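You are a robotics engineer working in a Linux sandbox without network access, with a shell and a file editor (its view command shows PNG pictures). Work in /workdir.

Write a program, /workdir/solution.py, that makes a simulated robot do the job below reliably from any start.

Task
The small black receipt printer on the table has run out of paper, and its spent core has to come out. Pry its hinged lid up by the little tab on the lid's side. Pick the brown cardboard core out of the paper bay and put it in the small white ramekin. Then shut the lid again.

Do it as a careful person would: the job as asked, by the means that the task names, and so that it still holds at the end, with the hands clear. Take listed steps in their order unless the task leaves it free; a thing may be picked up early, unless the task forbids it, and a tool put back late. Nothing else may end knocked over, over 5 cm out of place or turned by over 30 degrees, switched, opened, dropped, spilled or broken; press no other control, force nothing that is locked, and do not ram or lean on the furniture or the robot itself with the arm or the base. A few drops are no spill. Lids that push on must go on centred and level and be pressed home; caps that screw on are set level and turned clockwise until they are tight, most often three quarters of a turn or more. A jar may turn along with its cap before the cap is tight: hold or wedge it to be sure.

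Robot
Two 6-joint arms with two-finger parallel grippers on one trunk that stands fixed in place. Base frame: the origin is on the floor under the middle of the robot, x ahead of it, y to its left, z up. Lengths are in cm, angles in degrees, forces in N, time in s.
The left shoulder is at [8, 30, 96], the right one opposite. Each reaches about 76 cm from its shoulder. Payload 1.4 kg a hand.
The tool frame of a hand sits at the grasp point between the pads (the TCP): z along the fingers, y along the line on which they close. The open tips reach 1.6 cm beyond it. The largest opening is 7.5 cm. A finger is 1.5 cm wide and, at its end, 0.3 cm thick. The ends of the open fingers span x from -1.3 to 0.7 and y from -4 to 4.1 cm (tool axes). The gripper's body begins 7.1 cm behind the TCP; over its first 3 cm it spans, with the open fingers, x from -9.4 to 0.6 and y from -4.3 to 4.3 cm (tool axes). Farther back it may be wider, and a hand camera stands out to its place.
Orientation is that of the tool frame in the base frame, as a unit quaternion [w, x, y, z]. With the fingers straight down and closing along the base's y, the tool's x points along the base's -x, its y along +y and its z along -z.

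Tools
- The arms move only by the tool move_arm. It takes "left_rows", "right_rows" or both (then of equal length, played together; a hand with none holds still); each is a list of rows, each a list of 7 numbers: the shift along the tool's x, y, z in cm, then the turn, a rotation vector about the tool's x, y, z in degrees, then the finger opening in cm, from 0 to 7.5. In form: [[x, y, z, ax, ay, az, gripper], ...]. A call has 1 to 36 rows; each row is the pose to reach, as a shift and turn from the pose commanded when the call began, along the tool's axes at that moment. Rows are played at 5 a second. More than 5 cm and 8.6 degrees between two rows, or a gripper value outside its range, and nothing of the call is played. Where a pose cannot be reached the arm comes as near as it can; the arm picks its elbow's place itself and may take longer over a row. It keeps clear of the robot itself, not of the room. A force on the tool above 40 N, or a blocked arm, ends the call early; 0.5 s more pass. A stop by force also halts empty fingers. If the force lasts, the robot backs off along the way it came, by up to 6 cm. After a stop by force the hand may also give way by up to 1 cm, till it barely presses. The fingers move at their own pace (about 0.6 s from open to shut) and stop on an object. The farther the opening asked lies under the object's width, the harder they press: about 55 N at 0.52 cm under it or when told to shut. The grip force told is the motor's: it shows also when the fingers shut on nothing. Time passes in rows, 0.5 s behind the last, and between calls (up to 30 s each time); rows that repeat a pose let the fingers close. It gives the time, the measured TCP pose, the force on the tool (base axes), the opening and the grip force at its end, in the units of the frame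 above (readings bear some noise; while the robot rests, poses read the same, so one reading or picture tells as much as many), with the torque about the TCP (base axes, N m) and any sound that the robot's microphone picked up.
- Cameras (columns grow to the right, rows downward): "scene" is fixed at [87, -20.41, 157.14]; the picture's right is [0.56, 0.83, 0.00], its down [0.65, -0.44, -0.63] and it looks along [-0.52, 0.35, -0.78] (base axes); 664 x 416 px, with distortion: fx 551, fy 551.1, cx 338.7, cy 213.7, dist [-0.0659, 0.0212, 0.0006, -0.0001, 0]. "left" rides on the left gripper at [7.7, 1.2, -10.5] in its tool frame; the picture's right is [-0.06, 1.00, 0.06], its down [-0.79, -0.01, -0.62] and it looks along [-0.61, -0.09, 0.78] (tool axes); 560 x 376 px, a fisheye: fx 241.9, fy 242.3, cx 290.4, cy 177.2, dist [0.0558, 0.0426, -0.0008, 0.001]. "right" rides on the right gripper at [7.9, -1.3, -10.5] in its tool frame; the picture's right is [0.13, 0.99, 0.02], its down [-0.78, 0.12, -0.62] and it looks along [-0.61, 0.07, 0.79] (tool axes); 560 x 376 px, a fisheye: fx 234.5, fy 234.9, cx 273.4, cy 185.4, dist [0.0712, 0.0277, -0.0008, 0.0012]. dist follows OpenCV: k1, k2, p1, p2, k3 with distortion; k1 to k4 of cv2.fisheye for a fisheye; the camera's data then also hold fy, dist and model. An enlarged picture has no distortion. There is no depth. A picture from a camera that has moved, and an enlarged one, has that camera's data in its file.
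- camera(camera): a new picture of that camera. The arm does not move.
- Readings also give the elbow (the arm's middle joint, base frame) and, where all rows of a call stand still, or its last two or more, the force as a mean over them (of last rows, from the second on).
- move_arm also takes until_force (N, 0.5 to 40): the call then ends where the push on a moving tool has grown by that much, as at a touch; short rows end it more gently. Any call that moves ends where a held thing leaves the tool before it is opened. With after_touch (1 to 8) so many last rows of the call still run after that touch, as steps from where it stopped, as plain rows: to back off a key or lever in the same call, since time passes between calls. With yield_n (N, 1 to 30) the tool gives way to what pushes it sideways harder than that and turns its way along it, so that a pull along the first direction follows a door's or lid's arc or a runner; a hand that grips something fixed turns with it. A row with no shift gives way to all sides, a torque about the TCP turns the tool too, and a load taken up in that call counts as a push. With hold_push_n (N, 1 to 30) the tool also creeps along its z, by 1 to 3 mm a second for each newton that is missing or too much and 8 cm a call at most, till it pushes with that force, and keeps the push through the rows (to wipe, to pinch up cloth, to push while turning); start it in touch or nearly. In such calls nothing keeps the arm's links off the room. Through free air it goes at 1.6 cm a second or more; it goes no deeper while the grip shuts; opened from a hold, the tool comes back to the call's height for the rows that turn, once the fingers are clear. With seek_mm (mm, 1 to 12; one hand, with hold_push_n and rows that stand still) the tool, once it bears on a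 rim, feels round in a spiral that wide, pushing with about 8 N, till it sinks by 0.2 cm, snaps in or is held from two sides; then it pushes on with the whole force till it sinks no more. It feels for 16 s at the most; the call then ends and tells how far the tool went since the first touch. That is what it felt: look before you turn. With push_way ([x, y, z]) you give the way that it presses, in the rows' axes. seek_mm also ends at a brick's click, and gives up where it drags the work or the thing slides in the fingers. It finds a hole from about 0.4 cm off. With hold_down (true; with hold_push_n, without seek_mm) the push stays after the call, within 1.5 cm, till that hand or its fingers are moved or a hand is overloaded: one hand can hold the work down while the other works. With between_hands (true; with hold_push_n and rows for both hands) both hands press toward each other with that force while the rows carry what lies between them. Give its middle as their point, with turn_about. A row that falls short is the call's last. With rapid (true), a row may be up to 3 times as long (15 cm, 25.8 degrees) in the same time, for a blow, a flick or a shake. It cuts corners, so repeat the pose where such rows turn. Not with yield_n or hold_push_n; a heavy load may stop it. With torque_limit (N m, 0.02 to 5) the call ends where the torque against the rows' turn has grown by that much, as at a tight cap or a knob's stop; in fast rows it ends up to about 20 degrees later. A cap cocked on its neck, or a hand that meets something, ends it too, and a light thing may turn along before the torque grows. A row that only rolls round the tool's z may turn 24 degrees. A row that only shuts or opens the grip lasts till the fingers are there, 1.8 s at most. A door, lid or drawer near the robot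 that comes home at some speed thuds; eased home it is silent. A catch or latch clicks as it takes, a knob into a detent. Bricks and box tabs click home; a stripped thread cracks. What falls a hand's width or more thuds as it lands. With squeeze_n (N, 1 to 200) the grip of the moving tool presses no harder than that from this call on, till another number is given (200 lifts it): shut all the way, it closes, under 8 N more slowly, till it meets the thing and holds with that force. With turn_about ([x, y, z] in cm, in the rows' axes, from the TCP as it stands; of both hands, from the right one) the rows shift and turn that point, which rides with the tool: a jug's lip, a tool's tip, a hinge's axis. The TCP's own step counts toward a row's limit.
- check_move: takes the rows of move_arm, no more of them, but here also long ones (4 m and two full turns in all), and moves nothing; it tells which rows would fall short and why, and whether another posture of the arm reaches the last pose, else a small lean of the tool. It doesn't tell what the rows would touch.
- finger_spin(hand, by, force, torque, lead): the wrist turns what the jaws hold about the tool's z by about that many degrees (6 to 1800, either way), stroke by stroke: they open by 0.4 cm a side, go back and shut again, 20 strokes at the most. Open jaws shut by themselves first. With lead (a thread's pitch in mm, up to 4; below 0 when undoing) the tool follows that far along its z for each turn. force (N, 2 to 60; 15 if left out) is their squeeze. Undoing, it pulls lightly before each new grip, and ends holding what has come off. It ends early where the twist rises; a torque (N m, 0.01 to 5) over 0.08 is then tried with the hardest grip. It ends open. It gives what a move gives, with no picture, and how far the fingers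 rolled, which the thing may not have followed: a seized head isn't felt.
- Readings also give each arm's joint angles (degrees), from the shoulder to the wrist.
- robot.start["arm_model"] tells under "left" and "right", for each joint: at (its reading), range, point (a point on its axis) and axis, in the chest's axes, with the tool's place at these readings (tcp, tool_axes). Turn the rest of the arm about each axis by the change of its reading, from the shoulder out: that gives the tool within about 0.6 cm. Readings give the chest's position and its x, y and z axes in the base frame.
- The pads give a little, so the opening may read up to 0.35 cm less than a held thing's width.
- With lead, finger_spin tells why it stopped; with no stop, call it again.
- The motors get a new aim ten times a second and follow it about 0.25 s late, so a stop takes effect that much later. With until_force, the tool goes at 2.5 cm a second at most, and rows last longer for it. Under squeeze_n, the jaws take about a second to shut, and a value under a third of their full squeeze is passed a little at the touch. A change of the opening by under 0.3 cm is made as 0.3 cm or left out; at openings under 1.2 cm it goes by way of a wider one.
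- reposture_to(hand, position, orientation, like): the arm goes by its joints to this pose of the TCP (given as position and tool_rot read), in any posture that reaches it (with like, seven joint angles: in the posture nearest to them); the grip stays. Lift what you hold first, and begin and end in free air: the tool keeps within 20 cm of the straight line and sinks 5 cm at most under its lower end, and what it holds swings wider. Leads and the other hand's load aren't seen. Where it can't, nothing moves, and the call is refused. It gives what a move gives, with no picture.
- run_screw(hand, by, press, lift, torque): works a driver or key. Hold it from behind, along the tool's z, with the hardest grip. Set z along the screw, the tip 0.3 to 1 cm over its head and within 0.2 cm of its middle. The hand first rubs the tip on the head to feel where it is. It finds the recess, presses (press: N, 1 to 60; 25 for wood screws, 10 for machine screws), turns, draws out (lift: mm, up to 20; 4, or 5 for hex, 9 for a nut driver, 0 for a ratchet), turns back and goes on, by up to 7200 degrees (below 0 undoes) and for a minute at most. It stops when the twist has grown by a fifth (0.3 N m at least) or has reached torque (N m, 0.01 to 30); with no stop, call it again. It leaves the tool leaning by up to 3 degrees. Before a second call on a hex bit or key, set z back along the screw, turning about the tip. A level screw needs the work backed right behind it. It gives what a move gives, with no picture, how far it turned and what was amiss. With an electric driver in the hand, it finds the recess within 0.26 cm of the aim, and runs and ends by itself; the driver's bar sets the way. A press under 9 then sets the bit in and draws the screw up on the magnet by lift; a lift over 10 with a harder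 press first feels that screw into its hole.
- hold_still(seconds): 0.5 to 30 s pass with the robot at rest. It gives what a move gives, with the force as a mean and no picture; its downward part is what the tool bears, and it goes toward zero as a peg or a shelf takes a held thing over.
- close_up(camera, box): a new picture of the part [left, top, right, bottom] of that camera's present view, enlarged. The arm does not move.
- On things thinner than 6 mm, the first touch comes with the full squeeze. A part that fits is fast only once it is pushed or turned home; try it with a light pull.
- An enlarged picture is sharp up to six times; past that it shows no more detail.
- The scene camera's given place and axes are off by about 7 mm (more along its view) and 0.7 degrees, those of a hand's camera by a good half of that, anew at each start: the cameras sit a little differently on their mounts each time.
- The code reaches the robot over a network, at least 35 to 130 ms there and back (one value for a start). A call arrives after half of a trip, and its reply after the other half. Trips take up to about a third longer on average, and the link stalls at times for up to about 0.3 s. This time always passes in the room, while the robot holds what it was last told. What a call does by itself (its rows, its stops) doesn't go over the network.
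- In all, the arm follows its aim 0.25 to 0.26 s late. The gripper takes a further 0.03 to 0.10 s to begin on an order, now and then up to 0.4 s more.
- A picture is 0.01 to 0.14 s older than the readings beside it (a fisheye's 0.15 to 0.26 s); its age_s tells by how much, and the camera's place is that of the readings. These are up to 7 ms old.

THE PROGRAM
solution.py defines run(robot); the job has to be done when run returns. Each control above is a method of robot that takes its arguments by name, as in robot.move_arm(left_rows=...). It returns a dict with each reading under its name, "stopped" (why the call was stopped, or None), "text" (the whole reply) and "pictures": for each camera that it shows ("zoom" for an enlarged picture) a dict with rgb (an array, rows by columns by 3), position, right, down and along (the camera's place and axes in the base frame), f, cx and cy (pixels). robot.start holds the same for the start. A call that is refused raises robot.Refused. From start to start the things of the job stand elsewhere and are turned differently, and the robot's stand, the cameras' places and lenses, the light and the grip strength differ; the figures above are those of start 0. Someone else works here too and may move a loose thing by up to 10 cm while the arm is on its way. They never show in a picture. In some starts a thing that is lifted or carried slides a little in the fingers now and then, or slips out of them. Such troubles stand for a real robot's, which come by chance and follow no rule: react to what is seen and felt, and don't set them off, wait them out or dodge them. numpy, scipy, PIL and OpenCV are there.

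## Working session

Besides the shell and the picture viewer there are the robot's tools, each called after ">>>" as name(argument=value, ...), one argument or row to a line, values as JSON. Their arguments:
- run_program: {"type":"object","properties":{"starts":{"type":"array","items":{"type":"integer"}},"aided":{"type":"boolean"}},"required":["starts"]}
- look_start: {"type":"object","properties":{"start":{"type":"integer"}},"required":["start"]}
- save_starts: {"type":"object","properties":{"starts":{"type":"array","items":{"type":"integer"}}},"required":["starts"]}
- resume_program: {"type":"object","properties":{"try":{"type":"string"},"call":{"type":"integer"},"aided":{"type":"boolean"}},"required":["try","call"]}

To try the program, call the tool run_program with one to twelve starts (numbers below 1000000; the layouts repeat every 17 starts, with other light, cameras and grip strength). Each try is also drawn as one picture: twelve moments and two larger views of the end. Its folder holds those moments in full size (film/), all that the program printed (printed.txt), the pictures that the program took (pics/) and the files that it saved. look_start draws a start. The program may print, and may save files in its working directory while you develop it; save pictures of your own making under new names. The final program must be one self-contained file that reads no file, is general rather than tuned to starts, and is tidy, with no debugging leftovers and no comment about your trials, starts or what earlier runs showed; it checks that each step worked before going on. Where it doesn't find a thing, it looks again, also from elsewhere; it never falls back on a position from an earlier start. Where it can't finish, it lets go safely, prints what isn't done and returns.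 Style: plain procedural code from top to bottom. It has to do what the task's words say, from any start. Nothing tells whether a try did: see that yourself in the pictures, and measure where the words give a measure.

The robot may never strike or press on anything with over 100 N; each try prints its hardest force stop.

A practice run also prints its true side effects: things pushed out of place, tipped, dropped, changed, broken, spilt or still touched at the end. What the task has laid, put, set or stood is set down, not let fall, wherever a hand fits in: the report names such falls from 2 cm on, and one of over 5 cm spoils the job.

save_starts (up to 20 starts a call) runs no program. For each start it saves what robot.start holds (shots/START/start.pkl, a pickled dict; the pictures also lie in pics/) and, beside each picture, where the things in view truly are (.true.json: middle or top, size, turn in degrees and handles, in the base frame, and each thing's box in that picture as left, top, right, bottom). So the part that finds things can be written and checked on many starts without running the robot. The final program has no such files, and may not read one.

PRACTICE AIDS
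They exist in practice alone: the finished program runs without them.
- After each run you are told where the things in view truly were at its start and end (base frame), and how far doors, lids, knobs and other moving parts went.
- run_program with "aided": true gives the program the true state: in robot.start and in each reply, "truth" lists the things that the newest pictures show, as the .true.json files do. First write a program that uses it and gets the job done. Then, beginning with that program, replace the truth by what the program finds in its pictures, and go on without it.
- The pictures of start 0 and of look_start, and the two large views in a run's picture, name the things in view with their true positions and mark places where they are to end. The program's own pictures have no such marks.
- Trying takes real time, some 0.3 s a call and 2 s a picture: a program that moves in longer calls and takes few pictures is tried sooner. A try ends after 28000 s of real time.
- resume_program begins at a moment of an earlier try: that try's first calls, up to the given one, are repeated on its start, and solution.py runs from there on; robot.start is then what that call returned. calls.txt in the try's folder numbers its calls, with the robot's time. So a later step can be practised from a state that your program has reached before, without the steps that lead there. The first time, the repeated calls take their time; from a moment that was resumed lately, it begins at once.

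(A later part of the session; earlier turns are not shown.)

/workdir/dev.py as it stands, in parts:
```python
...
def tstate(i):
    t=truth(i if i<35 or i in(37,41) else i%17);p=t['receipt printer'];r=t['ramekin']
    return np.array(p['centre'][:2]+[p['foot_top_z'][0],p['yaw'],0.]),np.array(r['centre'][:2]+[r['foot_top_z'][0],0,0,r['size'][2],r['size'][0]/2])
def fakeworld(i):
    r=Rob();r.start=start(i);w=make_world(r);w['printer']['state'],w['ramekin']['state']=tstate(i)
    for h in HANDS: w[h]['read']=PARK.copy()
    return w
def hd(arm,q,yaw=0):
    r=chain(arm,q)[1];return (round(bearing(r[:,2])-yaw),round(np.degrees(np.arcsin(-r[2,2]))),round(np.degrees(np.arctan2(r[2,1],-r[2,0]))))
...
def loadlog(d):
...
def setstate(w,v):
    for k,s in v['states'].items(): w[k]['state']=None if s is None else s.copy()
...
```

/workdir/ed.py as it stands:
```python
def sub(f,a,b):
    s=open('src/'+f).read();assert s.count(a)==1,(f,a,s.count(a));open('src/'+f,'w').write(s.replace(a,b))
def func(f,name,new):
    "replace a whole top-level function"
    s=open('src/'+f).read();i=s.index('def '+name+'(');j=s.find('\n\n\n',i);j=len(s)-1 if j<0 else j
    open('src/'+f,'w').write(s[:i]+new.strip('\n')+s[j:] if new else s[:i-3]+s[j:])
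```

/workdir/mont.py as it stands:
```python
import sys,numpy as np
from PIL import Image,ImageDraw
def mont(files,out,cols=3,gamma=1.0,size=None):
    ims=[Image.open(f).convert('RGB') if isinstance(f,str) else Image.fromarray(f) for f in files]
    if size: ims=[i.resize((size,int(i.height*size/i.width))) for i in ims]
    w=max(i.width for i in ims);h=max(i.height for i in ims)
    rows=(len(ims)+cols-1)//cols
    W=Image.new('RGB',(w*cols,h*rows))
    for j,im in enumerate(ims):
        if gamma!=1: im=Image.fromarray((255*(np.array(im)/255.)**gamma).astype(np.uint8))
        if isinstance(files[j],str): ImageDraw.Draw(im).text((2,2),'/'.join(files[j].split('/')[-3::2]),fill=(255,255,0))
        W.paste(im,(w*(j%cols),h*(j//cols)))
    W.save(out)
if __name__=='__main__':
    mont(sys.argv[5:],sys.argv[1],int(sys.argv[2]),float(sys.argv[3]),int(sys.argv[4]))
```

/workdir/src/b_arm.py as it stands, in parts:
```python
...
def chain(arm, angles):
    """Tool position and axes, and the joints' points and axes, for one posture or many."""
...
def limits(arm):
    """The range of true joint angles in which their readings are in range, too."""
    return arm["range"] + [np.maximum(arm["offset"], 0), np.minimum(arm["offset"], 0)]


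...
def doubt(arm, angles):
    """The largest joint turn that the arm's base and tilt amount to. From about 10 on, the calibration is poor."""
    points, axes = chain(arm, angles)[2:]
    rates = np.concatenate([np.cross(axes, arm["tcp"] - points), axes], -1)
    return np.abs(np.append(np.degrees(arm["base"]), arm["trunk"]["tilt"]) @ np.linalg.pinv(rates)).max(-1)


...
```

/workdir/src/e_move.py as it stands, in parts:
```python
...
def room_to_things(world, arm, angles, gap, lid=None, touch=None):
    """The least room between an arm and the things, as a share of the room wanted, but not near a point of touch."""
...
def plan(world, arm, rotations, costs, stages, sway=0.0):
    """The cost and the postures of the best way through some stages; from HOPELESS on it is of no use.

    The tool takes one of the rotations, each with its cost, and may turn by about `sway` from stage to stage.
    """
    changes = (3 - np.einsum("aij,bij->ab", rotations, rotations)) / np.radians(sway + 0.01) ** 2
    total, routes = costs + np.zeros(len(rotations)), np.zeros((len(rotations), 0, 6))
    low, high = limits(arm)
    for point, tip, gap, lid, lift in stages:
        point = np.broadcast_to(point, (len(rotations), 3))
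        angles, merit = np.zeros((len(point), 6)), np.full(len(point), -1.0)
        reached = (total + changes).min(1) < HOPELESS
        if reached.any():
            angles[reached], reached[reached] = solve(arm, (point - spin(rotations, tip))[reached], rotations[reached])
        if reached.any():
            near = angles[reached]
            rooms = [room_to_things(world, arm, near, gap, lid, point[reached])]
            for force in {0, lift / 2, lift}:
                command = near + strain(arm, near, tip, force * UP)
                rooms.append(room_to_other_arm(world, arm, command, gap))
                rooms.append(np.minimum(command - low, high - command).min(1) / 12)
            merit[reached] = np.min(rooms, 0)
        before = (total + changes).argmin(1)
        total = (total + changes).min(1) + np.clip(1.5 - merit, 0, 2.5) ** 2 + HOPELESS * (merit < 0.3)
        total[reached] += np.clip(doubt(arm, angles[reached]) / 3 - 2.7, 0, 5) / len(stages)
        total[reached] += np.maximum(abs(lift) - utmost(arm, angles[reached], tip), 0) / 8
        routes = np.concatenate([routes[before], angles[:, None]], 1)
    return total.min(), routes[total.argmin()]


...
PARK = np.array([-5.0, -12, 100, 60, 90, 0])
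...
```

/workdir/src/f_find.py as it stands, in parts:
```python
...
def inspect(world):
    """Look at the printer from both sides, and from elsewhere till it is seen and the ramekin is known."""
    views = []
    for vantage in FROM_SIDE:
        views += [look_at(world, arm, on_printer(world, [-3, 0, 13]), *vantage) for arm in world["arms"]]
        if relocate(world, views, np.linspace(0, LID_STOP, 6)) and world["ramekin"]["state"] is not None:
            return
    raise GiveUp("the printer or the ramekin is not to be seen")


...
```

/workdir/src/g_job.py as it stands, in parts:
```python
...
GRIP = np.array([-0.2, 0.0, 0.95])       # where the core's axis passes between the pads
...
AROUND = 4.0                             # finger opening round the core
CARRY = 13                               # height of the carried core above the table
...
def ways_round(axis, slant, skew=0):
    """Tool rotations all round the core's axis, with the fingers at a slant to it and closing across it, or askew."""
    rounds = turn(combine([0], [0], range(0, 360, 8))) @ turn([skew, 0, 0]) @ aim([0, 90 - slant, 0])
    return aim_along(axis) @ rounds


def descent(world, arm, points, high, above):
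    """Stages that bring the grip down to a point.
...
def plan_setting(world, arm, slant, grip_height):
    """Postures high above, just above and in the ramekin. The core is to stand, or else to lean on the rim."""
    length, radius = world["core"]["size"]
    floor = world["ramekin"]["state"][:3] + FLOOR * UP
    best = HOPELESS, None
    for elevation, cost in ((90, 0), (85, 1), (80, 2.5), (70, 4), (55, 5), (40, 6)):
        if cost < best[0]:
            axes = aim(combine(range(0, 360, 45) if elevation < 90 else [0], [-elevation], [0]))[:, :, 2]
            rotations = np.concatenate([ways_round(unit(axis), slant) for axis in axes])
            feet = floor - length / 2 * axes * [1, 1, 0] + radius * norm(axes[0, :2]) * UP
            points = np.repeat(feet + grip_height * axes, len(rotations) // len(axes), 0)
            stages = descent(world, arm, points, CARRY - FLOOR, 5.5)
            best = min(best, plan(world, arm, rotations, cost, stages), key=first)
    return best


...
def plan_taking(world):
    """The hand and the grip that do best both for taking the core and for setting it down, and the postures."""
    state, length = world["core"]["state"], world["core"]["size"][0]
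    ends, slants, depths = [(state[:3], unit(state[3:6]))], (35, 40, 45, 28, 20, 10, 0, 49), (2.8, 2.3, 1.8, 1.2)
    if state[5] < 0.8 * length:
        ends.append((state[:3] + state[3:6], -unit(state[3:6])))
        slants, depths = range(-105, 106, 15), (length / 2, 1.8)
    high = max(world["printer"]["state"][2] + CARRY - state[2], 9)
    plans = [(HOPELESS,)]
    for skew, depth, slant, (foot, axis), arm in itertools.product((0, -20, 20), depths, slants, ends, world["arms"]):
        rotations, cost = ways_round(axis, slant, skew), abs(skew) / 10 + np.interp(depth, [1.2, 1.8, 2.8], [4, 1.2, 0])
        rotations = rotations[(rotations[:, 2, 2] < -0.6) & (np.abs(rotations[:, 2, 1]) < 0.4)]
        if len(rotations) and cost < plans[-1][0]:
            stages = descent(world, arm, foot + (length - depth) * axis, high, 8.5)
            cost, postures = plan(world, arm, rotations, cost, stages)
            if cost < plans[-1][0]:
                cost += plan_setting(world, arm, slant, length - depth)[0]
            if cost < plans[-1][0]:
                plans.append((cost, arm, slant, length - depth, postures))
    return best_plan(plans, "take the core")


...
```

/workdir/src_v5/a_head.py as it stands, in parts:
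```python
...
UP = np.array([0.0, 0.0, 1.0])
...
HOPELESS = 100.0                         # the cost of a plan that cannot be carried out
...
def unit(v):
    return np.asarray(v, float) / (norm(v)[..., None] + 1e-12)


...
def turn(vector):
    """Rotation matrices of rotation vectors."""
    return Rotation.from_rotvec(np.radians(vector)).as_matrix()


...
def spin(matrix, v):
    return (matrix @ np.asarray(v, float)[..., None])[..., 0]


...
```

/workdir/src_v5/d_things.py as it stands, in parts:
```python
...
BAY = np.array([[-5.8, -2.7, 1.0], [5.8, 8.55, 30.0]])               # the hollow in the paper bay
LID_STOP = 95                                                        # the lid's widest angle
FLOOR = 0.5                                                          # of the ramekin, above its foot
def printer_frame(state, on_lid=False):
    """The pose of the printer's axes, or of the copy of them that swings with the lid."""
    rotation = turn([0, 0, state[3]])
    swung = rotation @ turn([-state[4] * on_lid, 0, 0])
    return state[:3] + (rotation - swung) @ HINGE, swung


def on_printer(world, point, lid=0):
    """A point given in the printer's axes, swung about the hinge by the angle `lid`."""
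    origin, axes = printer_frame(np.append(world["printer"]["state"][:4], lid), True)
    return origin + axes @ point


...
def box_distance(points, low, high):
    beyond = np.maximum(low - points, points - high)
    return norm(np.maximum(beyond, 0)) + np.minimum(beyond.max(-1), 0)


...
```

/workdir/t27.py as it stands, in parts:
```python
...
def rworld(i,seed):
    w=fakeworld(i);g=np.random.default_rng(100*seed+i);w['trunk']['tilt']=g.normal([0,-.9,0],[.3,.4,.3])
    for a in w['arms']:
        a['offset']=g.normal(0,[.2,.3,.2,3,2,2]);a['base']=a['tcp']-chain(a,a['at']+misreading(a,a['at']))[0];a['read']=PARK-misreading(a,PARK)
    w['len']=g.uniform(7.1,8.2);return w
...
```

```bash
cd /workdir && cat src/x_dev.py src/x_fault.py; cat mk.sh sm.sh nt.sh; echo ----; cat dev.py; echo ----; cat t53.py; echo ----; cat t42.py; echo ---; cat t40.py; cat ed.py
```

```text
# ---- development only
import pickle,time,os
np.set_printoptions(precision=2,suppress=True,linewidth=200)
W={};LOG=[];TRUE={};T0=time.process_time()
def _truth(r):
    for t in r.get('truth',[]) if isinstance(r.get('truth'),list) else []: TRUE[t['name']]=t
def _ts():
    p=TRUE.get('receipt printer',{});c=TRUE.get('spent roll core',{})
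    return 'P%s %s L%s R%s C%s %s'%(p.get('centre'),p.get('yaw'),TRUE.get('receipt printer lid',{}).get('now'),TRUE.get('ramekin',{}).get('centre'),c.get('centre'),c.get('tilt')) if TRUE else ''
def note(*a):
    s=' '.join('%.2f'%x if isinstance(x,float) else str(x) for x in a)
    if 'w' not in W: return print('   ',s) if os.environ.get('NOTE') else None
    open('notes.txt','a').write('%5.1f c%d v%d cpu%3.0f %s | %s\n'%(W['w']['reply']['clock'],W.get('n',0),len(LOG),time.process_time()-T0,s,_ts()))
_mw=make_world
def make_world(robot):
    W['w']=_mw(robot);_truth(robot.start);return W['w']
_tr=take_reply
def take_reply(world,reply):
    _tr(world,reply);_truth(reply);W['n']=W.get('n',0)+1
    ex=[l for l in reply['text'].split('\n') if not l.startswith(('left_','right_','clock','chest','truth','stops so far','stopped in')) and 'allow a turn' not in l]
    if ex or reply['stopped']: note('!!',reply['stopped'],ex)
_look=look
def look(world,arm):
    v=_look(world,arm);W['n']=W.get('n',0)+1
    LOG.append(({k:v[k] for k in ('picture','read')}|{'clear':v['clear'].astype(bool),'hand':arm['hand']},dict(TRUE),{k:None if world[k]['state'] is None else world[k]['state'].copy() for k in ('printer','ramekin','core')}));return v
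_drive=drive;DR=[]
def drive(world,arm,commands,**k):
    r=_drive(world,arm,commands,**k);DR.append((W['n'],world['reply']['clock'],arm['hand'],arm['command'].copy(),arm['read'].copy(),world['reply'][arm['hand']+'_finger_gap'],TRUE.get('spent roll core')));world['DR']=DR;return r
_settle=settle
def settle(world,arm,angles):
    n=len(DR);r=_settle(world,arm,angles);world.setdefault('ST',[]).append((n,len(DR),angles-misreading(arm,angles)));return r
_run=run
def run(robot):
    try: _run(robot)
    finally:
        w=W['w'];note('end',w['left']['offset'],w['right']['offset'])
        pickle.dump(({k:v for k,v in w.items() if k!='robot'},LOG),open('log.pkl','wb'))


# ---- development only: my own drops and wrong beliefs, to try the recoveries
G={}
_run2=_run
class Dropper:
    def __init__(s,r): s.r=r
    def __getattr__(s,k): return getattr(s.r,k)
    def move_arm(s,**k):
        w=W['w'];arm=[a for a in w['arms'] if a['hand']+'_rows' in k][0];key=arm['hand']+'_rows';rows=k[key]
        if arm['load'] and G['drop']>=0:
            if G['drop']<len(rows):
                n=G['drop'];G['drop']=-1
                rows=rows[:n]+[r[:6]+[3.6] for r in (rows+rows[-1:]*3)[n:n+3]];rows+=[rows[-1]]*2+[rows[-1][:6]+[0]]*5
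                r=dict(s.r.move_arm(**{key:rows}));r['stopped']='MY DROP';return r
            G['drop']-=len(rows)
        return s.r.move_arm(**k)
def _shove(thing,lo,hi,yaw=0):
    g=G['g'];w=W['w']
    for _ in range(200):
        d=g.uniform(lo,hi)*unit(np.append(g.normal(size=2),0));o,ax=printer_frame(w['printer']['state'])
        r=w['ramekin']['state'][:3]+(d if thing=='ramekin' else -d)
        if box_distance((r-o)@ax,[-6.2,-9,-1],[6.2,9,9])>6 and (w[thing]['state'][:3]+d)[0]<(64 if thing=='ramekin' else 61): break
    w[thing]['state'][:3]+=d
    if thing=='printer': w[thing]['state'][3]+=g.uniform(-yaw,yaw)
    note('!! SHOVE',thing,d)
def _wrap(name,thing,lo,hi,yaw=0):
    f=globals()[name]
    def g(*a):
        if G['shove']==name: G['shove']=None;_shove(thing,lo,hi,yaw)
        return f(*a)
    globals()[name]=g
_wrap('set_core_down','ramekin',3,10);_wrap('pry_lid','printer',2,6,10);_wrap('swing_lid','printer',2,6,10);_wrap('shut_lid','printer',2,6,10)
def _run(robot):
    g=G['g']=np.random.default_rng(int(robot.start['pictures']['scene']['rgb'].sum()))
    G['drop']=int(g.integers(2,22));G['shove']=['set_core_down','set_core_down','set_core_down','pry_lid','swing_lid','shut_lid'][g.integers(6)]
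    print(G['drop'],G['shove'])
    _run2(Dropper(robot))
cat /workdir/src/[a-w]_*.py $@ > /workdir/solution.py
# sh sm.sh run : anomalies only
python3 - $1 <<'P'
import glob,sys,re
for d in sorted(glob.glob('/workdir/runs/%s*'%sys.argv[1])):
    o=[]
    for l in open(d+'/notes.txt'):
        a,_,t=l.partition(' | ');a=re.sub(r'\[ ','[',re.sub(' +',' ',re.sub(r'^.*?cpu *\d+ ','',a)));c=re.search(r'c\d+',l)[0];k=a.split()[0];f=re.findall(r'-?\d+\.?\d*',a);L=re.search(r' L(\S+)',t);L=L[1] if L else ''
        tilt=t.split()[-1] if t.strip() else ''
        if k=='pried': o.append('pried %s L%s'%(f[0],L))
        if k=='settle' and float(f[0])>.6 or k=='!!' and 'click' not in a: o.append(c+' '+a[:70]+(t[t.find(' C'):-1] if k=='!!' else ''))
        if k=='moved?' and float(f[0])<max(.1,.85*float(f[1])): o.append(c+' '+a)
        if k=='printer' and float(f[0])<.25: o.append(c+' printer '+f[0])
        if k=='take': o.append(' '.join(a.split()[:4]))
        if k=='grip': o.append(a)
        if k=='rest': o.append('rest tilt '+tilt)
        if k=='down': o.append('down '+f[0])
        if k=='end': o.append('end %s tilt %s'%(c,tilt))
    print(d[-12:],'; '.join(o))
P
# sh nt.sh run [pattern] : short notes
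for d in runs/$1*; do echo "== $d"; grep -E "${2:-.}" $d/notes.txt | sed -E 's/ +/ /g; s/\[ /[/g; s/, /,/g; s/ cpu ?[0-9]+//' | cut -c1-${3:-210}; cat $d/printed.txt; done
----
import pickle,sys,time,glob,os
from tr import *
from mont import mont
for f in sorted(glob.glob('/workdir/src/[a-w]_*.py')): exec(compile(open(f).read(),f,'exec'))
np.set_printoptions(precision=2,suppress=True,linewidth=220)
def note(*a):
    if os.environ.get('NOTE'): print('   ',' '.join('%.2f'%x if isinstance(x,float) else str(x) for x in a))
class Rob: pass
def tstate(i):
    t=truth(i if i<35 or i in(37,41) else i%17);p=t['receipt printer'];r=t['ramekin']
    return np.array(p['centre'][:2]+[p['foot_top_z'][0],p['yaw'],0.]),np.array(r['centre'][:2]+[r['foot_top_z'][0],0,0,r['size'][2],r['size'][0]/2])
def fakeworld(i):
    r=Rob();r.start=start(i);w=make_world(r);w['printer']['state'],w['ramekin']['state']=tstate(i)
    for h in HANDS: w[h]['read']=PARK.copy()
    return w
def hd(arm,q,yaw=0):
    r=chain(arm,q)[1];return (round(bearing(r[:,2])-yaw),round(np.degrees(np.arcsin(-r[2,2]))),round(np.degrees(np.arctan2(r[2,1],-r[2,0]))))
def draw(w,v,things,z=2,reach=None,gamma=.7,crop=None):
    im=(255*(v['picture']['rgb']/255.)**gamma*(.6+.4*v['clear'][...,None])).astype(np.uint8)
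    im=cv2.resize(im,None,fx=z,fy=z,interpolation=cv2.INTER_CUBIC);A=[]
    for t in things:
        if t['state'] is None: continue
        _,P,N=trace(w,v,t)
        for p in project(v,P): cv2.circle(im,tuple(np.round((p+.5)*z-.5).astype(int).tolist()),1,(0,255,0),-1);A.append(p)
        if reach:
            for p in edge_term(w,v,t,reach)[1][4]: cv2.circle(im,tuple(np.round((p+.5)*z-.5).astype(int).tolist()),1,(255,0,0),-1)
    if crop and A:
        c=(np.min(A,0)+np.max(A,0))/2*z
        im=cv2.getRectSubPix(im,crop,tuple(np.round(c)+.5))
    return im
def loadlog(d):
    w,L=pickle.load(open(f'runs/{d}/log.pkl','rb'));V=[]
    r=Rob();r.start=start(0);w0=make_world(r)
    for k in ('ramekin','core'): w[k].update({a:b for a,b in w0[k].items() if a!='state'})
    if 'trunk' not in w:
        w['trunk']=w['left']['trunk']=w['right']['trunk']={'tilt':np.zeros(3)}
        for v,_,_ in L: a=w[v['hand']];v['read']=v['read']+(misreading(a,v['read'])-a['offset'])*[0,8/14,0,0,.5,0]
    for v,tru,st in L:
        v.update(arm=w[v['hand']],play=np.zeros(6),clear=v['clear'].astype(np.float32),tone=cv2.GaussianBlur(v['picture']['rgb']+np.float32(25),(0,0),.7),true=tru,states=st)
        v['pose']=camera_pose(v);V.append(v)
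    return w,V
def setstate(w,v):
    for k,s in v['states'].items(): w[k]['state']=None if s is None else s.copy()
def truestates(w,v):
    t=v['true'];p=t['receipt printer'];r=t['ramekin']
    w['printer']['state']=np.array(p['centre'][:2]+[p['centre'][2]-5.92,p['yaw'],t['receipt printer lid']['now']])
    w['ramekin']['state']=np.array(r['centre'][:2]+[r['foot_top_z'][0],0,0,r['size'][2],r['size'][0]/2])
    c=t.get('spent roll core')
    if c: w['core']['state']=np.array(c['centre'][:2]+[c['foot_top_z'][0],0,0,c['size'][2],c['size'][0]/2])
def recal(w,V):
    "repeat find_things on the logged survey"
    g=globals();w['trunk']['tilt']=np.zeros(3);w['printer'].update({'state':None,'height spread':2})
    for a in w['arms']: a.update(offset=np.zeros(6),base=np.zeros(3),mount=np.zeros(6))
    for v in V: v['play']=np.zeros(6);v['pose']=camera_pose(v)
    keep=g['survey'],g['reposture'];g['survey']=lambda w,t:V[1:8]+V[9:16];g['reposture']=lambda *a:0
    find_things(w);g['survey'],g['reposture']=keep
    for v in V: v['pose']=camera_pose(v)
----
from t52 import *
for pat in sys.argv[1:]:
  for n,i,w,vs,t in corecases(pat):
    if len(vs)!=4 and not (n=='411' and i>30): continue
    t0=time.time();relocate(w,vs);ok=locate_core(w,vs,len(vs)>2);s=w['core']['state'];o='%s %d tilt %d %.0fs '%(n,i,t['tilt'],time.time()-t0)
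    if ok:
        o+='%.2f err %s el %.0f '%(contrast(w,vs,w['core'],1)[0],s[:3]+s[3:6]/2-t['centre'],np.degrees(np.arcsin(unit(s[3:6])[2])))
        for a in w['arms']: a['read']=PARK.copy();a['load']=[]
        try: a,sl,gh,p=plan_taking(w);o+='%s %d d%.1f %s'%(a['hand'],sl,w['core']['size'][0]-gh,hd(a,p[2],w['printer']['state'][3]))
        except GiveUp: o+='no plan'
    print(o,flush=True)
----
from t27 import *
for seed in map(int,sys.argv[1:]):
  o=''
  for i in range(17):
    w=rworld(i,seed);t=time.time()
    w['printer']['state'][4]=93;w['core'].update(state=np.array([*on_printer(w,[0,3,1.05]),0,0,w['len'],1.1]),size=(w['len'],1.1))
    try:
        a,s,gh,p=plan_taking(w);t=time.time()-t;c,q=plan_setting(w,a,s,gh);ax=chain(a,q[2])[1]@(UP@aim([0,90-s,0]))
        o+='%d L%.1f %s %d d%.1f r%.1f set %.1f el%.0f %.0fs\n'%(i,w['len'],a['hand'][0],s,w['len']-gh,room_to_things(w,a,p[2],AROUND,None,chain(a,p[2])[0]),c,np.degrees(np.arcsin(min(1,ax[2]))),t)
    except GiveUp as e:o+='%d FAIL\n'%i
  print(o,flush=True)
---
from t27 import *
for seed in map(int,sys.argv[1:]):
  o=''
  for i in (1,3,5,7,8,10,12,15):
    w=rworld(i,seed);w['len']=6.9;t=time.time()
    w['printer']['state'][4]=93;w['core'].update(state=np.array([*on_printer(w,[0,2.6,1.05]),0,0,w['len'],1.1]),size=(w['len'],1.1))
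    try:
        a,s,gh,p=plan_taking(w);o+=' | %d %s %d d%.1f r%.1f %.0fs'%(i,a['hand'][0],s,w['len']-gh,room_to_things(w,a,p[2],AROUND,None,chain(a,p[2])[0]),time.time()-t)
    except GiveUp as e:o+=' | %d FAIL'%i
  print(o,flush=True)
def sub(f,a,b):
    s=open('src/'+f).read();assert s.count(a)==1,(f,a,s.count(a));open('src/'+f,'w').write(s.replace(a,b))
def func(f,name,new):
    "replace a whole top-level function"
    s=open('src/'+f).read();i=s.index('def '+name+'(');j=s.find('\n\n\n',i);j=len(s)-1 if j<0 else j
    open('src/'+f,'w').write(s[:i]+new.strip('\n')+s[j:] if new else s[:i-3]+s[j:])
```

```bash
cd /workdir && cat t27.py t52.py t35.py; cat tr.py; ls runs | tail -50; cp -r src src_v6
```

```text
from dev import *
def rworld(i,seed):
    w=fakeworld(i);g=np.random.default_rng(100*seed+i);w['trunk']['tilt']=g.normal([0,-.9,0],[.3,.4,.3])
    for a in w['arms']:
        a['offset']=g.normal(0,[.2,.3,.2,3,2,2]);a['base']=a['tcp']-chain(a,a['at']+misreading(a,a['at']))[0];a['read']=PARK-misreading(a,PARK)
    w['len']=g.uniform(7.1,8.2);return w
if __name__=='__main__':
  for i in range(17):
    w=rworld(i,int(sys.argv[1]));o='%d j4 %s'%(i,[round(a['offset'][3]) for a in w['arms']])
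    try:
        p,h=plan_prying(w);o+=' pry %.0f hold %.0f'%(doubt(w['left'],p[1]),doubt(w['right'],h[1]))
    except GiveUp as e:o+=' '+str(e)
    w['printer']['state'][4]=57
    try: p=plan_swinging(w);o+=' swing %s'%doubt(w['left'],p[[1,4,7]]).round()
    except GiveUp as e:o+=' '+str(e)
    w['printer']['state'][4]=93;w['core'].update(state=np.array([*on_printer(w,[0,3,1.05]),0,0,w['len'],1.1]),size=(w['len'],1.1))
    try:
        a,s,gh,p=plan_taking(w);o+=' take %s %d d%.1f %s room %.1f'%(a['hand'][0],s,w['len']-gh,doubt(a,p).round(),room_to_things(w,a,p[2],AROUND,None,chain(a,p[2])[0]));o+=' set %s'%doubt(a,plan_setting(w,a,s,gh)[1]).round()
    except GiveUp as e:o+=' '+str(e)
    try: p,a=plan_shutting(w);o+=' shut %s %s'%(a['hand'][0],doubt(a,p[[0,1,-1]]).round())
    except GiveUp as e:o+=' '+str(e)
    print(o,flush=True)
from dev import *
import re
def corecases(pat,odd=True):
    for d in sorted(glob.glob('runs/'+pat)):
        w,V=loadlog(d[5:]);N=[l for l in open(d+'/notes.txt') if ' core [' in l];last=0;size=None
        for l in N:
            i=int(re.search(r' v(\d+) ',l)[1]);f=[float(x) for x in re.findall(r'-?\d+\.?\d*',l.split('] [')[1].split(']')[0])]
            if i-last>2: a=i-2
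            last=i;vs=V[a:i];setstate(w,vs[-1]);size=size or (norm(np.array(f[3:6])),f[6]);w['core']['size']=size
            t=vs[-1]['true']['spent roll core'];R=vs[-1]['true']['ramekin']['centre'];w['ramekin']['state'][:2]=R[:2]
            yield d[-3:],i,w,vs,t
if __name__=='__main__':
  T=[((1.3,0,-.8),0),((1.3,0,-.8),.6),((.5,1.2,-1.3),0),((0,2,-1.7),0),((0,3,-2.6),0),((1,1.5,-2.2),0),((.5,1.2,-1.3),.5)]
  for n,i,w,vs,t in corecases(sys.argv[1]):
    c=np.array(t['centre']);o,ax=printer_frame(w['printer']['state']);lc=(c-o)@ax
    if len(vs)>4 or t['tilt']>5 and len(vs)<4: continue
    C=w['core'];L,r=C['size'];C['tint'],C['glare']=T[2];relocate(w,vs)
    A=[aim([h,t['tilt']-90,0])[:,2] for h in range(0,360,10 if t['tilt']>3 else 360)]
    st=search(w,vs,C,[(*c-L/2*a,*L*a,r) for a in A],grid(.6,.3),2);_,s=fit(w,vs,C,st,[1,1,.1,.3,.3,.2,.02]);out=[]
    sh=grid(20,.7)+(w['printer']['state'][2]+1.1-s[2])*UP
    for C['tint'],C['glare'] in T:
        C['state']=s;a=contrast(w,vs,C,1)[0];b=[]
        for h in range(0,180,30):
            C['state']=np.array([*s[:3],*L*aim([h+w['printer']['state'][3],0,0])[:,2],r]);b.append(contrast(w,vs,C,1,sh[norm(sh+s[:3]+C['state'][3:6]/2-c)>7]).max())
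        out.append('%.2f/%.2f'%(a,max(b)))
    print(n,i,len(vs),lc.round(),t['tilt'],*out,flush=True)
from t27 import *
def rcore(w,kind,g):
    L=w['len'];o,ax=printer_frame(w['printer']['state'])
    while 1:
        h=g.uniform(0,360);el=90 if kind=='stand' else g.uniform(35,65) if kind=='lean' else 0;a=aim([h,-el,0])[:,2]
        if kind=='table':
            m=np.array([g.uniform(-22,-7),g.uniform(-14,10),1.1]);E=np.linspace(m-L/2*a,m+L/2*a,9)
            if E[:,0].max()<-7.4 and norm((E@ax.T+o-w['ramekin']['state'][:3])[:,:2]).min()>5: f=E[0];break
        else:
            f=np.array([g.normal(0,2.5),g.normal(2,2.5),1+1.1*norm(a[:2])]);E=np.array([f,f+L*a]);d=box_distance(E*[1,1,0]+[0,0,9],*BAY)
            if d.max()<-(1.1 if kind=='stand' else .7) and (kind!='lean' or d[1]>-.95): break
    w['core'].update(state=np.array([*(o+ax@f),*(L*ax@a),1.1]),size=(L,1.1));return (f+L/2*a).round(1),round(h),round(el)
if __name__=='__main__':
  for kind in sys.argv[2:]:
    g=np.random.default_rng(1);n=0
    for i in range(int(sys.argv[1])):
        w=rworld(i%17,i//17);w['printer']['state'][4]=93;d=rcore(w,kind,g);t=time.time()
        try: a,s,gh,p=plan_taking(w);n+=1;r='%s %d d%.1f room %.1f'%(a['hand'][0],s,w['len']-gh,room_to_things(w,a,p[2],AROUND,None,chain(a,p[2])[0]))+str(hd(a,p[2],w['printer']['state'][3]))
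        except GiveUp: r='--'
        print(kind,i,*d,r,'%.0fs'%(time.time()-t),flush=True)
    print(kind,n)
import json,pickle,numpy as np
def truth(i):
    d={}
    for c in ('scene','left','right'):
        for t in json.load(open(f'shots/{i}/pics/000_{c}.true.json'))['things']:
            d.setdefault(t['name'],t)
    return d
def start(i): return pickle.load(open(f'shots/{i}/start.pkl','rb'))
016_start110
016_start112
016_start114
017_start103
018_start103
019_start103
020_start103
020_start105
020_start112
020_start115
020_start116
020_start117
020_start118
020_start119
021_start201
021_start202
021_start203
021_start204
021_start205
021_start206
021_start207
021_start208
021_start209
021_start210
021_start211
021_start212
022_start210
023_start210
024_start298
024_start300
024_start301
024_start306
024_start307
024_start308
024_start309
024_start310
024_start311
024_start313
024_start314
024_start316
025_start400
025_start401
025_start402
025_start403
025_start404
025_start405
025_start406
025_start407
025_start409
025_start411
```

```bash
cd /workdir && export OMP_NUM_THREADS=1 OPENBLAS_NUM_THREADS=1; python3 - <<'E'
from dev import *
for i in range(17):
    p,r=tstate(i);w=fakeworld(i);print(i,p,r[:3],'bay',on_printer(w,[0,3,1]))
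E
sh nt.sh 025_start402 'printer|take|core|grip|pried' 220
```

```text
0 [ 61.1  -1.8  74.6 -50.    0. ] [42.4  5.  74.6] bay [63.4   0.13 75.6 ]
1 [ 54.1 -12.   74.3 -93.    0. ] [63.1  1.8 74.3] bay [ 57.1  -12.16  75.3 ]
2 [ 58.  -15.7  75.1 -93.    0. ] [53.6  7.2 75.1] bay [ 61.   -15.86  76.1 ]
3 [  56.6  -11.9   74.1 -132.     0. ] [60.3  8.8 74.1] bay [ 58.83 -13.91  75.1 ]
4 [ 60.3 -12.5  74.1 -88.    0. ] [49.2 -0.7 74.1] bay [ 63.3 -12.4  75.1]
5 [ 59.5  -1.3  74.8 -86.    0. ] [62.3 15.2 74.8] bay [62.49 -1.09 75.8 ]
6 [ 57.2 -12.9  75.1 -94.    0. ] [57.5 -0.4 75.1] bay [ 60.19 -13.11  76.1 ]
7 [  56.4   -6.5   74.4 -130.     0. ] [64.4 10.1 74.4] bay [58.7  -8.43 75.4 ]
8 [ 56.1  -4.8  75.2 -96.    0. ] [59.1 10.6 75.2] bay [59.08 -5.11 76.2 ]
9 [ 57.7 -11.8  74.  -94.    0. ] [65.1  9.5 74. ] bay [ 60.69 -12.01  75.  ]
10 [ 57.4  -5.3  74.7 -95.    0. ] [64.1 11.7 74.7] bay [60.39 -5.56 75.7 ]
11 [ 61.8  -0.8  75.5 -49.    0. ] [48.2  8.  75.5] bay [64.06  1.17 76.5 ]
12 [ 56.8 -11.7  76.  -95.    0. ] [56.7  4.9 76. ] bay [ 59.79 -11.96  77.  ]
13 [ 55.8  -8.3  75.7 -96.    0. ] [45.9 11.1 75.7] bay [58.78 -8.61 76.7 ]
14 [ 57.   -5.8  75.2 -89.    0. ] [51.4 10.2 75.2] bay [60.   -5.75 76.2 ]
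15 [ 54.4 -14.8  74.5 -96.    0. ] [62.5 -1.  74.5] bay [ 57.38 -15.11  75.5 ]
16 [ 54.4  -9.2  74.  -89.    0. ] [49.6  5.6 74. ] bay [57.4  -9.15 75.  ]
== runs/025_start402
 39.5 c34 v16 printer 0.38 [61.66 -0.76 75.25 -48.44 0.68] | P[61.8,-0.8,81.4] -49.0 L-0.0 R[48.2,8.0,77.5] CNone None
 74.8 c50 v18 pried 14 26 18.38 0.90 | P[62.5,-2.0,81.4] -54.0 L55.3 R[48.2,8.0,77.5] CNone None
101.7 c62 v20 printer 0.38 [62.64 -1.78 75.59 -53.83 52.8 ] | P[62.5,-2.0,81.4] -54.0 L55.3 R[48.2,8.0,77.5] C[65.0,-0.2,80.2] 0
133.3 c73 v23 printer 0.40 [62.71 -1.97 75.58 -53.36 91.43] | P[62.5,-2.0,81.4] -54.0 L91.7 R[48.2,8.0,77.5] C[65.0,-0.2,80.2] 0
151.9 c79 v25 printer 0.33 [62.68 -2.14 75.58 -54.55 89.88] | P[62.5,-2.0,81.4] -54.0 L91.7 R[48.2,8.0,77.5] C[65.0,-0.2,80.2] 0
151.9 c79 v25 core [0.57 0.1 ] [64.85 -0.07 76.59 -0.05 -0.04 7.75 1.1 ] | P[62.5,-2.0,81.4] -54.0 L91.7 R[48.2,8.0,77.5] C[65.0,-0.2,80.2] 0
151.9 c79 v25 take right 45 1.80 [24.86 64.93 49.08 22.33 80.17 -9.61] [4.1 5.14 5.61] | P[62.5,-2.0,81.4] -54.0 L91.7 R[48.2,8.0,77.5] C[65.0,-0.2,80.2] 0
185.9 c92 v27 printer 0.37 [62.77 -1.89 75.57 -54.16 90.64] | P[62.5,-2.0,81.4] -54.0 L91.7 R[48.2,8.0,77.5] C[65.0,-0.2,80.2] 0
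185.9 c92 v27 core [0.58 0.06] [65.28 -0.12 76.58 -0.06 0.04 7.37 1.11] | P[62.5,-2.0,81.4] -54.0 L91.7 R[48.2,8.0,77.5] C[65.0,-0.2,80.2] 0
185.9 c92 v27 take right 45 1.20 [25.24 66.07 46.28 23.92 82.57 -7.98] [4.38 5.62 6.02] | P[62.5,-2.0,81.4] -54.0 L91.7 R[48.2,8.0,77.5] C[65.0,-0.2,80.2] 0
205.7 c99 v28 grip 2.20 7.60 | P[62.5,-2.0,81.4] -54.0 L91.7 R[48.2,8.0,77.5] C[65.1,-0.4,80.2] 1
239.4 c112 v30 printer 0.27 [62.93 -2. 75.57 -54.28 91.74] | P[62.5,-2.0,81.4] -54.0 L91.7 R[48.2,8.0,77.5] C[53.8,6.1,79.2] 0
239.4 c112 v30 core [-0. 0.07] [46.29 6.46 76.07 0.06 0.03 6.87 1.11] | P[62.5,-2.0,81.4] -54.0 L91.7 R[48.2,8.0,77.5] C[53.8,6.1,79.2] 0
263.6 c122 v32 printer 0.26 [62.91 -1.98 75.57 -54.14 91.73] | P[62.5,-2.0,81.4] -54.0 L91.7 R[48.2,8.0,77.5] C[53.8,6.1,79.2] 0
263.6 c122 v32 core [0.02 0.05 0.02 0.1 0.05 0.41 0.41 0.1 0.16] [53.96 6.27 75.56 0.04 -0.03 7.63 1.12] | P[62.5,-2.0,81.4] -54.0 L91.7 R[48.2,8.0,77.5] C[53.8,6.1,79.2] 0
263.6 c122 v32 take right 35 2.80 [41.03 64.4 48.59 39.37 110.2 33.28] [2.37 3.44 3.9 ] | P[62.5,-2.0,81.4] -54.0 L91.7 R[48.2,8.0,77.5] C[53.8,6.1,79.2] 0
288.6 c129 v33 grip 2.18 11.90 | P[62.5,-2.0,81.4] -54.0 L91.7 R[48.2,8.0,77.5] C[53.9,6.0,79.2] 0
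323.6 c146 v37 printer 0.33 [62.8 -1.72 75.57 -54.3 92.81] | P[62.5,-2.0,81.4] -54.0 L91.7 R[48.2,8.0,77.5] C[48.3,7.7,79.6] 0
323.6 c146 v37 core [0.02 0.41] [48.46 7.99 76.07 0.04 -0.02 7.12 1.15] | P[62.5,-2.0,81.4] -54.0 L91.7 R[48.2,8.0,77.5] C[48.3,7.7,79.6] 0
362.2 c161 v40 printer 0.36 [62.58 -1.87 75.57 -52.91 0.84] | P[62.5,-2.0,81.4] -54.0 L-0.0 R[48.2,8.0,77.5] C[48.3,7.7,79.6] 0
18 set_core_down
Done: the core is in the ramekin and the lid is shut.
```

```bash
cd /workdir && export OMP_NUM_THREADS=1 OPENBLAS_NUM_THREADS=1; python3 - <<'E'
from ed import *
func('e_move.py','stage','''
def stage(point, tip, gap, lid=None, lift=0, lean=(0, 0, 0)):
    """A place in the room for a point of the tool, with the opening, the lid's angle, the upward push and a lean."""
    return point, tip, gap, lid, lift, lean
''')
sub('e_move.py','''    for point, tip, gap, lid, lift in stages:
        point = np.broadcast_to(point, (len(rotations), 3))
''','''    for point, tip, gap, lid, lift, lean in stages:
        point, axes = np.broadcast_to(point, (len(rotations), 3)), turn(lean) @ rotations
''')
sub('e_move.py','(point - spin(rotations, tip))[reached], rotations[reached])','(point - spin(axes, tip))[reached], axes[reached])')
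func('g_job.py','descent','''
def plan_descent(world, arm, rotations, cost, points, high, above):
    """The cost and the postures of bringing the grip down to a point, by way of two heights over it.

    Higher up the arm reaches less far. So the way curves toward it, though not to the walls of the bay, and if
    need be the hand leans back.
    """
    rises, back = (high, above, 0), unit((arm["points"][0] - points) * [1, 1, 0])
    origin, axes = printer_frame(world["printer"]["state"])
    way = (np.array([points + rise * UP + rise ** 2 / 40 * back for rise in rises]) - origin) @ axes
    if box_distance(way[-1], *BAY).max() < 0:
        way = np.clip(way, np.minimum(BAY[0] + 2.7, way[-1]), np.maximum(BAY[1] - 2.7, way[-1]))
    best = HOPELESS, None
    for lean in (0, 1):
        if cost + 2 * lean < best[0]:
            stages = [stage(point, GRIP, AROUND, lean=lean * rise * np.cross(UP, back))
                      for point, rise in zip(origin + way @ axes.T, rises)]
            best = min(best, plan(world, arm, rotations, cost + 2 * lean, stages), key=first)
    return best
''')
sub('g_job.py','''            stages = descent(world, arm, points, CARRY - FLOOR, 5.5)
            best = min(best, plan(world, arm, rotations, cost, stages), key=first)
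''','''            best = min(best, plan_descent(world, arm, rotations, cost, points, CARRY - FLOOR, 5.5), key=first)
''')
sub('g_job.py','''            stages = descent(world, arm, foot + (length - depth) * axis, high, 8.5)
            cost, postures = plan(world, arm, rotations, cost, stages)
''','''            cost, postures = plan_descent(world, arm, rotations, cost, foot + (length - depth) * axis, high, 8.5)
''')
sub('f_find.py','np.linspace(0, LID_STOP, 6)','np.linspace(0, LID_STOP, 9)')
E
cat > t55.py <<'E'
from t27 import *
for seed in map(int,sys.argv[1:]):
  for i in (0,11,5):
   for d,dy in (((0,0),0),((.8,-1.3),-5),((1.6,-2.2),-9),((2.6,-2.2),-9),((3.6,-1),0)):
    w=rworld(i,seed);t=time.time();w['printer']['state'][:2]+=d;w['printer']['state'][3]+=dy
    w['printer']['state'][4]=93;w['core'].update(state=np.array([*on_printer(w,[0,3,1.05]),0,0,w['len'],1.1]),size=(w['len'],1.1))
    try:
        a,s,gh,p=plan_taking(w);t=time.time()-t
        print(i,d,'L%.1f %s %d d%.1f r%.1f %.0fs'%(w['len'],a['hand'][0],s,w['len']-gh,room_to_things(w,a,p[2],AROUND,None,chain(a,p[2])[0]),t),hd(a,p[0]),hd(a,p[2]),p[:,2].round(),doubt(a,p).round(),flush=True)
    except GiveUp as e:print(i,d,'L%.1f FAIL'%w['len'],flush=True)
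E
(python3 t55.py 1 > o1.txt &  python3 t55.py 2 > o2.txt; wait); cat o1.txt o2.txt
```

```text
0 (0, 0) L7.7 l 40 d2.8 r1.3 1s (-48, 50, 0) (-48, 50, 0) [43. 40. 42.] [7. 9. 9.]
0 (0.8, -1.3) L7.7 l 45 d2.3 r0.7 2s (-48, 45, 0) (-48, 45, 0) [48. 45. 45.] [6. 8. 8.]
0 (1.6, -2.2) L7.7 r 40 d2.3 r0.4 6s (24, 50, 0) (24, 50, 0) [37. 37. 38.] [6. 6. 5.]
0 (2.6, -2.2) L7.7 r 45 d1.8 r0.5 5s (32, 45, 0) (32, 45, 0) [46. 46. 46.] [4. 4. 4.]
0 (3.6, -1) L7.7 l 49 d1.8 r0.9 5s (-48, 41, 0) (-48, 41, 0) [42. 38. 37.] [ 8. 10. 11.]
11 (0, 0) L8.1 l 45 d2.8 r1.1 1s (-48, 45, 0) (-48, 45, 0) [53. 51. 53.] [5. 6. 6.]
11 (0.8, -1.3) L8.1 l 45 d2.8 r0.7 2s (-48, 45, 0) (-48, 45, 0) [44. 40. 42.] [7. 9. 9.]
11 (1.6, -2.2) L8.1 l 49 d1.8 r1.1 3s (-48, 41, 0) (-48, 41, 0) [45. 41. 42.] [7. 8. 9.]
11 (2.6, -2.2) L8.1 l 49 d1.8 r1.1 13s (-45, 30, 5) (-48, 41, 0) [69. 59. 32.] [ 4.  5. 14.]
11 (3.6, -1) L8.1 l 49 d1.8 r1.1 3s (-40, 41, 0) (-40, 41, 0) [41. 38. 39.] [ 8.  9. 10.]
5 (0, 0) L7.7 l 40 d2.3 r0.3 8s (-8, 50, 0) (-8, 50, 0) [41. 36. 38.] [5. 6. 6.]
5 (0.8, -1.3) L7.7 l 45 d1.8 r0.3 10s (-8, 45, 0) (-8, 45, 0) [44. 40. 41.] [5. 5. 5.]
5 (1.6, -2.2) L7.7 l 49 d1.2 r0.5 17s (-8, 41, 0) (-8, 41, 0) [45. 42. 42.] [5. 5. 5.]
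5 (2.6, -2.2) L7.7 l 49 d1.2 r0.5 13s (-8, 41, 0) (-8, 41, 0) [38. 33. 33.] [6. 7. 7.]
5 (3.6, -1) L7.7 r 45 d1.8 r0.4 14s (8, 45, 0) (8, 45, 0) [45. 44. 45.] [6. 7. 7.]
0 (0, 0) L7.2 l 45 d1.8 r1.1 3s (-48, 45, 0) (-48, 45, 0) [47. 44. 44.] [4. 5. 5.]
0 (0.8, -1.3) L7.2 r 40 d1.8 r0.5 7s (32, 50, 0) (32, 50, 0) [37. 37. 39.] [2. 3. 3.]
0 (1.6, -2.2) L7.2 r 40 d1.8 r0.5 11s (24, 50, 0) (24, 50, 0) [33. 34. 36.] [3. 3. 4.]
0 (2.6, -2.2) L7.2 r 45 d1.2 r0.6 12s (32, 45, 0) (32, 45, 0) [44. 44. 45.] [2. 2. 3.]
0 (3.6, -1) L7.2 r 45 d1.2 r0.4 14s (32, 45, 0) (32, 45, 0) [31. 30. 31.] [3. 4. 5.]
11 (0, 0) L7.2 l 40 d2.3 r1.0 3s (-40, 50, 0) (-40, 50, 0) [44. 41. 44.] [8. 9. 9.]
11 (0.8, -1.3) L7.2 l 45 d1.8 r0.9 3s (-48, 45, 0) (-48, 45, 0) [44. 41. 43.] [ 8.  9. 10.]
11 (1.6, -2.2) L7.2 l 49 d1.2 r0.6 11s (-48, 41, 0) (-48, 41, 0) [46. 42. 44.] [7. 9. 9.]
11 (2.6, -2.2) L7.2 l 49 d1.2 r0.6 11s (-48, 41, 0) (-48, 41, 0) [39. 33. 34.] [10. 13. 14.]
11 (3.6, -1) L7.2 l 49 d1.8 r0.3 9s (-48, 41, 0) (-48, 41, 0) [38. 34. 34.] [10. 13. 14.]
5 (0, 0) L8.1 l 45 d2.3 r0.4 3s (0, 45, 0) (0, 45, 0) [54. 51. 52.] [8. 9. 9.]
5 (0.8, -1.3) L8.1 l 45 d1.8 r0.7 6s (-8, 45, 0) (-8, 45, 0) [48. 45. 47.] [ 9. 10. 10.]
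5 (1.6, -2.2) L8.1 l 49 d1.8 r0.3 9s (-8, 41, 0) (-8, 41, 0) [50. 48. 48.] [ 9. 10. 10.]
5 (2.6, -2.2) L8.1 l 49 d1.8 r0.3 9s (-8, 41, 0) (-8, 41, 0) [44. 41. 41.] [10. 12. 12.]
5 (3.6, -1) L8.1 l 49 d1.2 r0.5 11s (-8, 41, 0) (-8, 41, 0) [45. 41. 41.] [10. 12. 12.]
```

```bash
cd /workdir && export OMP_NUM_THREADS=1 OPENBLAS_NUM_THREADS=1; cat > t56.py <<'E'
from dev import *
w,V=loadlog('025_start402');setstate(w,V[27]);print(w['core']['state'],w['printer']['state'],w['ramekin']['state'],w['core']['size'])
for a in w['arms']: a['read']=PARK.copy();a['load']=[];print(a['offset'],a['base'],limits(a))
print(w['trunk'])
st=w['core']['state'];L=7.5;w['core']['size']=(L,1.1)
for a in w['arms']:
  for depth in (2.3,1.8,1.2):
    o=''
    for slant in (35,40,45,49,54,60):
        R=ways_round(UP,slant);R=R[np.abs(R[:,2,1])<.4]
        c,p=plan_descent(w,a,R,0,st[:3]+(L-depth)*UP,12,8.5)
        o+=' | %d %.1f'%(slant,c)
        if c<100: o+=' %s %s r%.1f set %.1f'%(hd(a,p[0])[1],p[:,2].round(),room_to_things(w,a,p[2],AROUND,None,chain(a,p[2])[0]),plan_setting(w,a,slant,L-depth)[0])
    print(a['hand'],depth,o)
E
python3 t56.py
```

```text
[65.28 -0.12 76.58 -0.06  0.04  7.37  1.11] [ 62.77  -1.89  75.57 -54.16  90.64] [48.41  8.13 75.59 -0.01 -0.01  3.9   3.91] (7.7, 1.1)
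[ 0.02 -0.02 -0.02 -5.58 -1.75 -0.52] [-2.21  0.49  0.68] [[-146.98  -87.     24.    -87.     10.   -117.  ]
 [ 172.    116.98  173.98   81.42  168.25  116.48]]
[ 0.17 -0.04  0.15  2.21  2.31  4.  ] [1.11 0.24 0.09] [[-146.83  -87.     24.15  -84.79   12.31 -113.  ]
 [ 172.    116.96  174.     87.    170.    117.  ]]
{'tilt': array([ 0.34, -0.96,  0.6 ])}
left 2.3  | 35 100.0 | 40 100.0 | 45 100.0 | 49 100.0 | 54 100.0 | 60 100.0
left 1.8  | 35 100.0 | 40 100.0 | 45 100.0 | 49 100.0 | 54 100.0 | 60 100.0
left 1.2  | 35 100.0 | 40 100.0 | 45 100.0 | 49 100.0 | 54 100.0 | 60 100.0
right 2.3  | 35 100.0 | 40 100.0 | 45 100.0 | 49 100.0 | 54 100.0 | 60 100.0
right 1.8  | 35 100.0 | 40 100.0 | 45 100.0 | 49 100.0 | 54 100.0 | 60 100.0
right 1.2  | 35 100.0 | 40 100.0 | 45 0.7 45 [43. 43. 46.] r0.6 set -0.0 | 49 100.0 | 54 100.0 | 60 100.0
```

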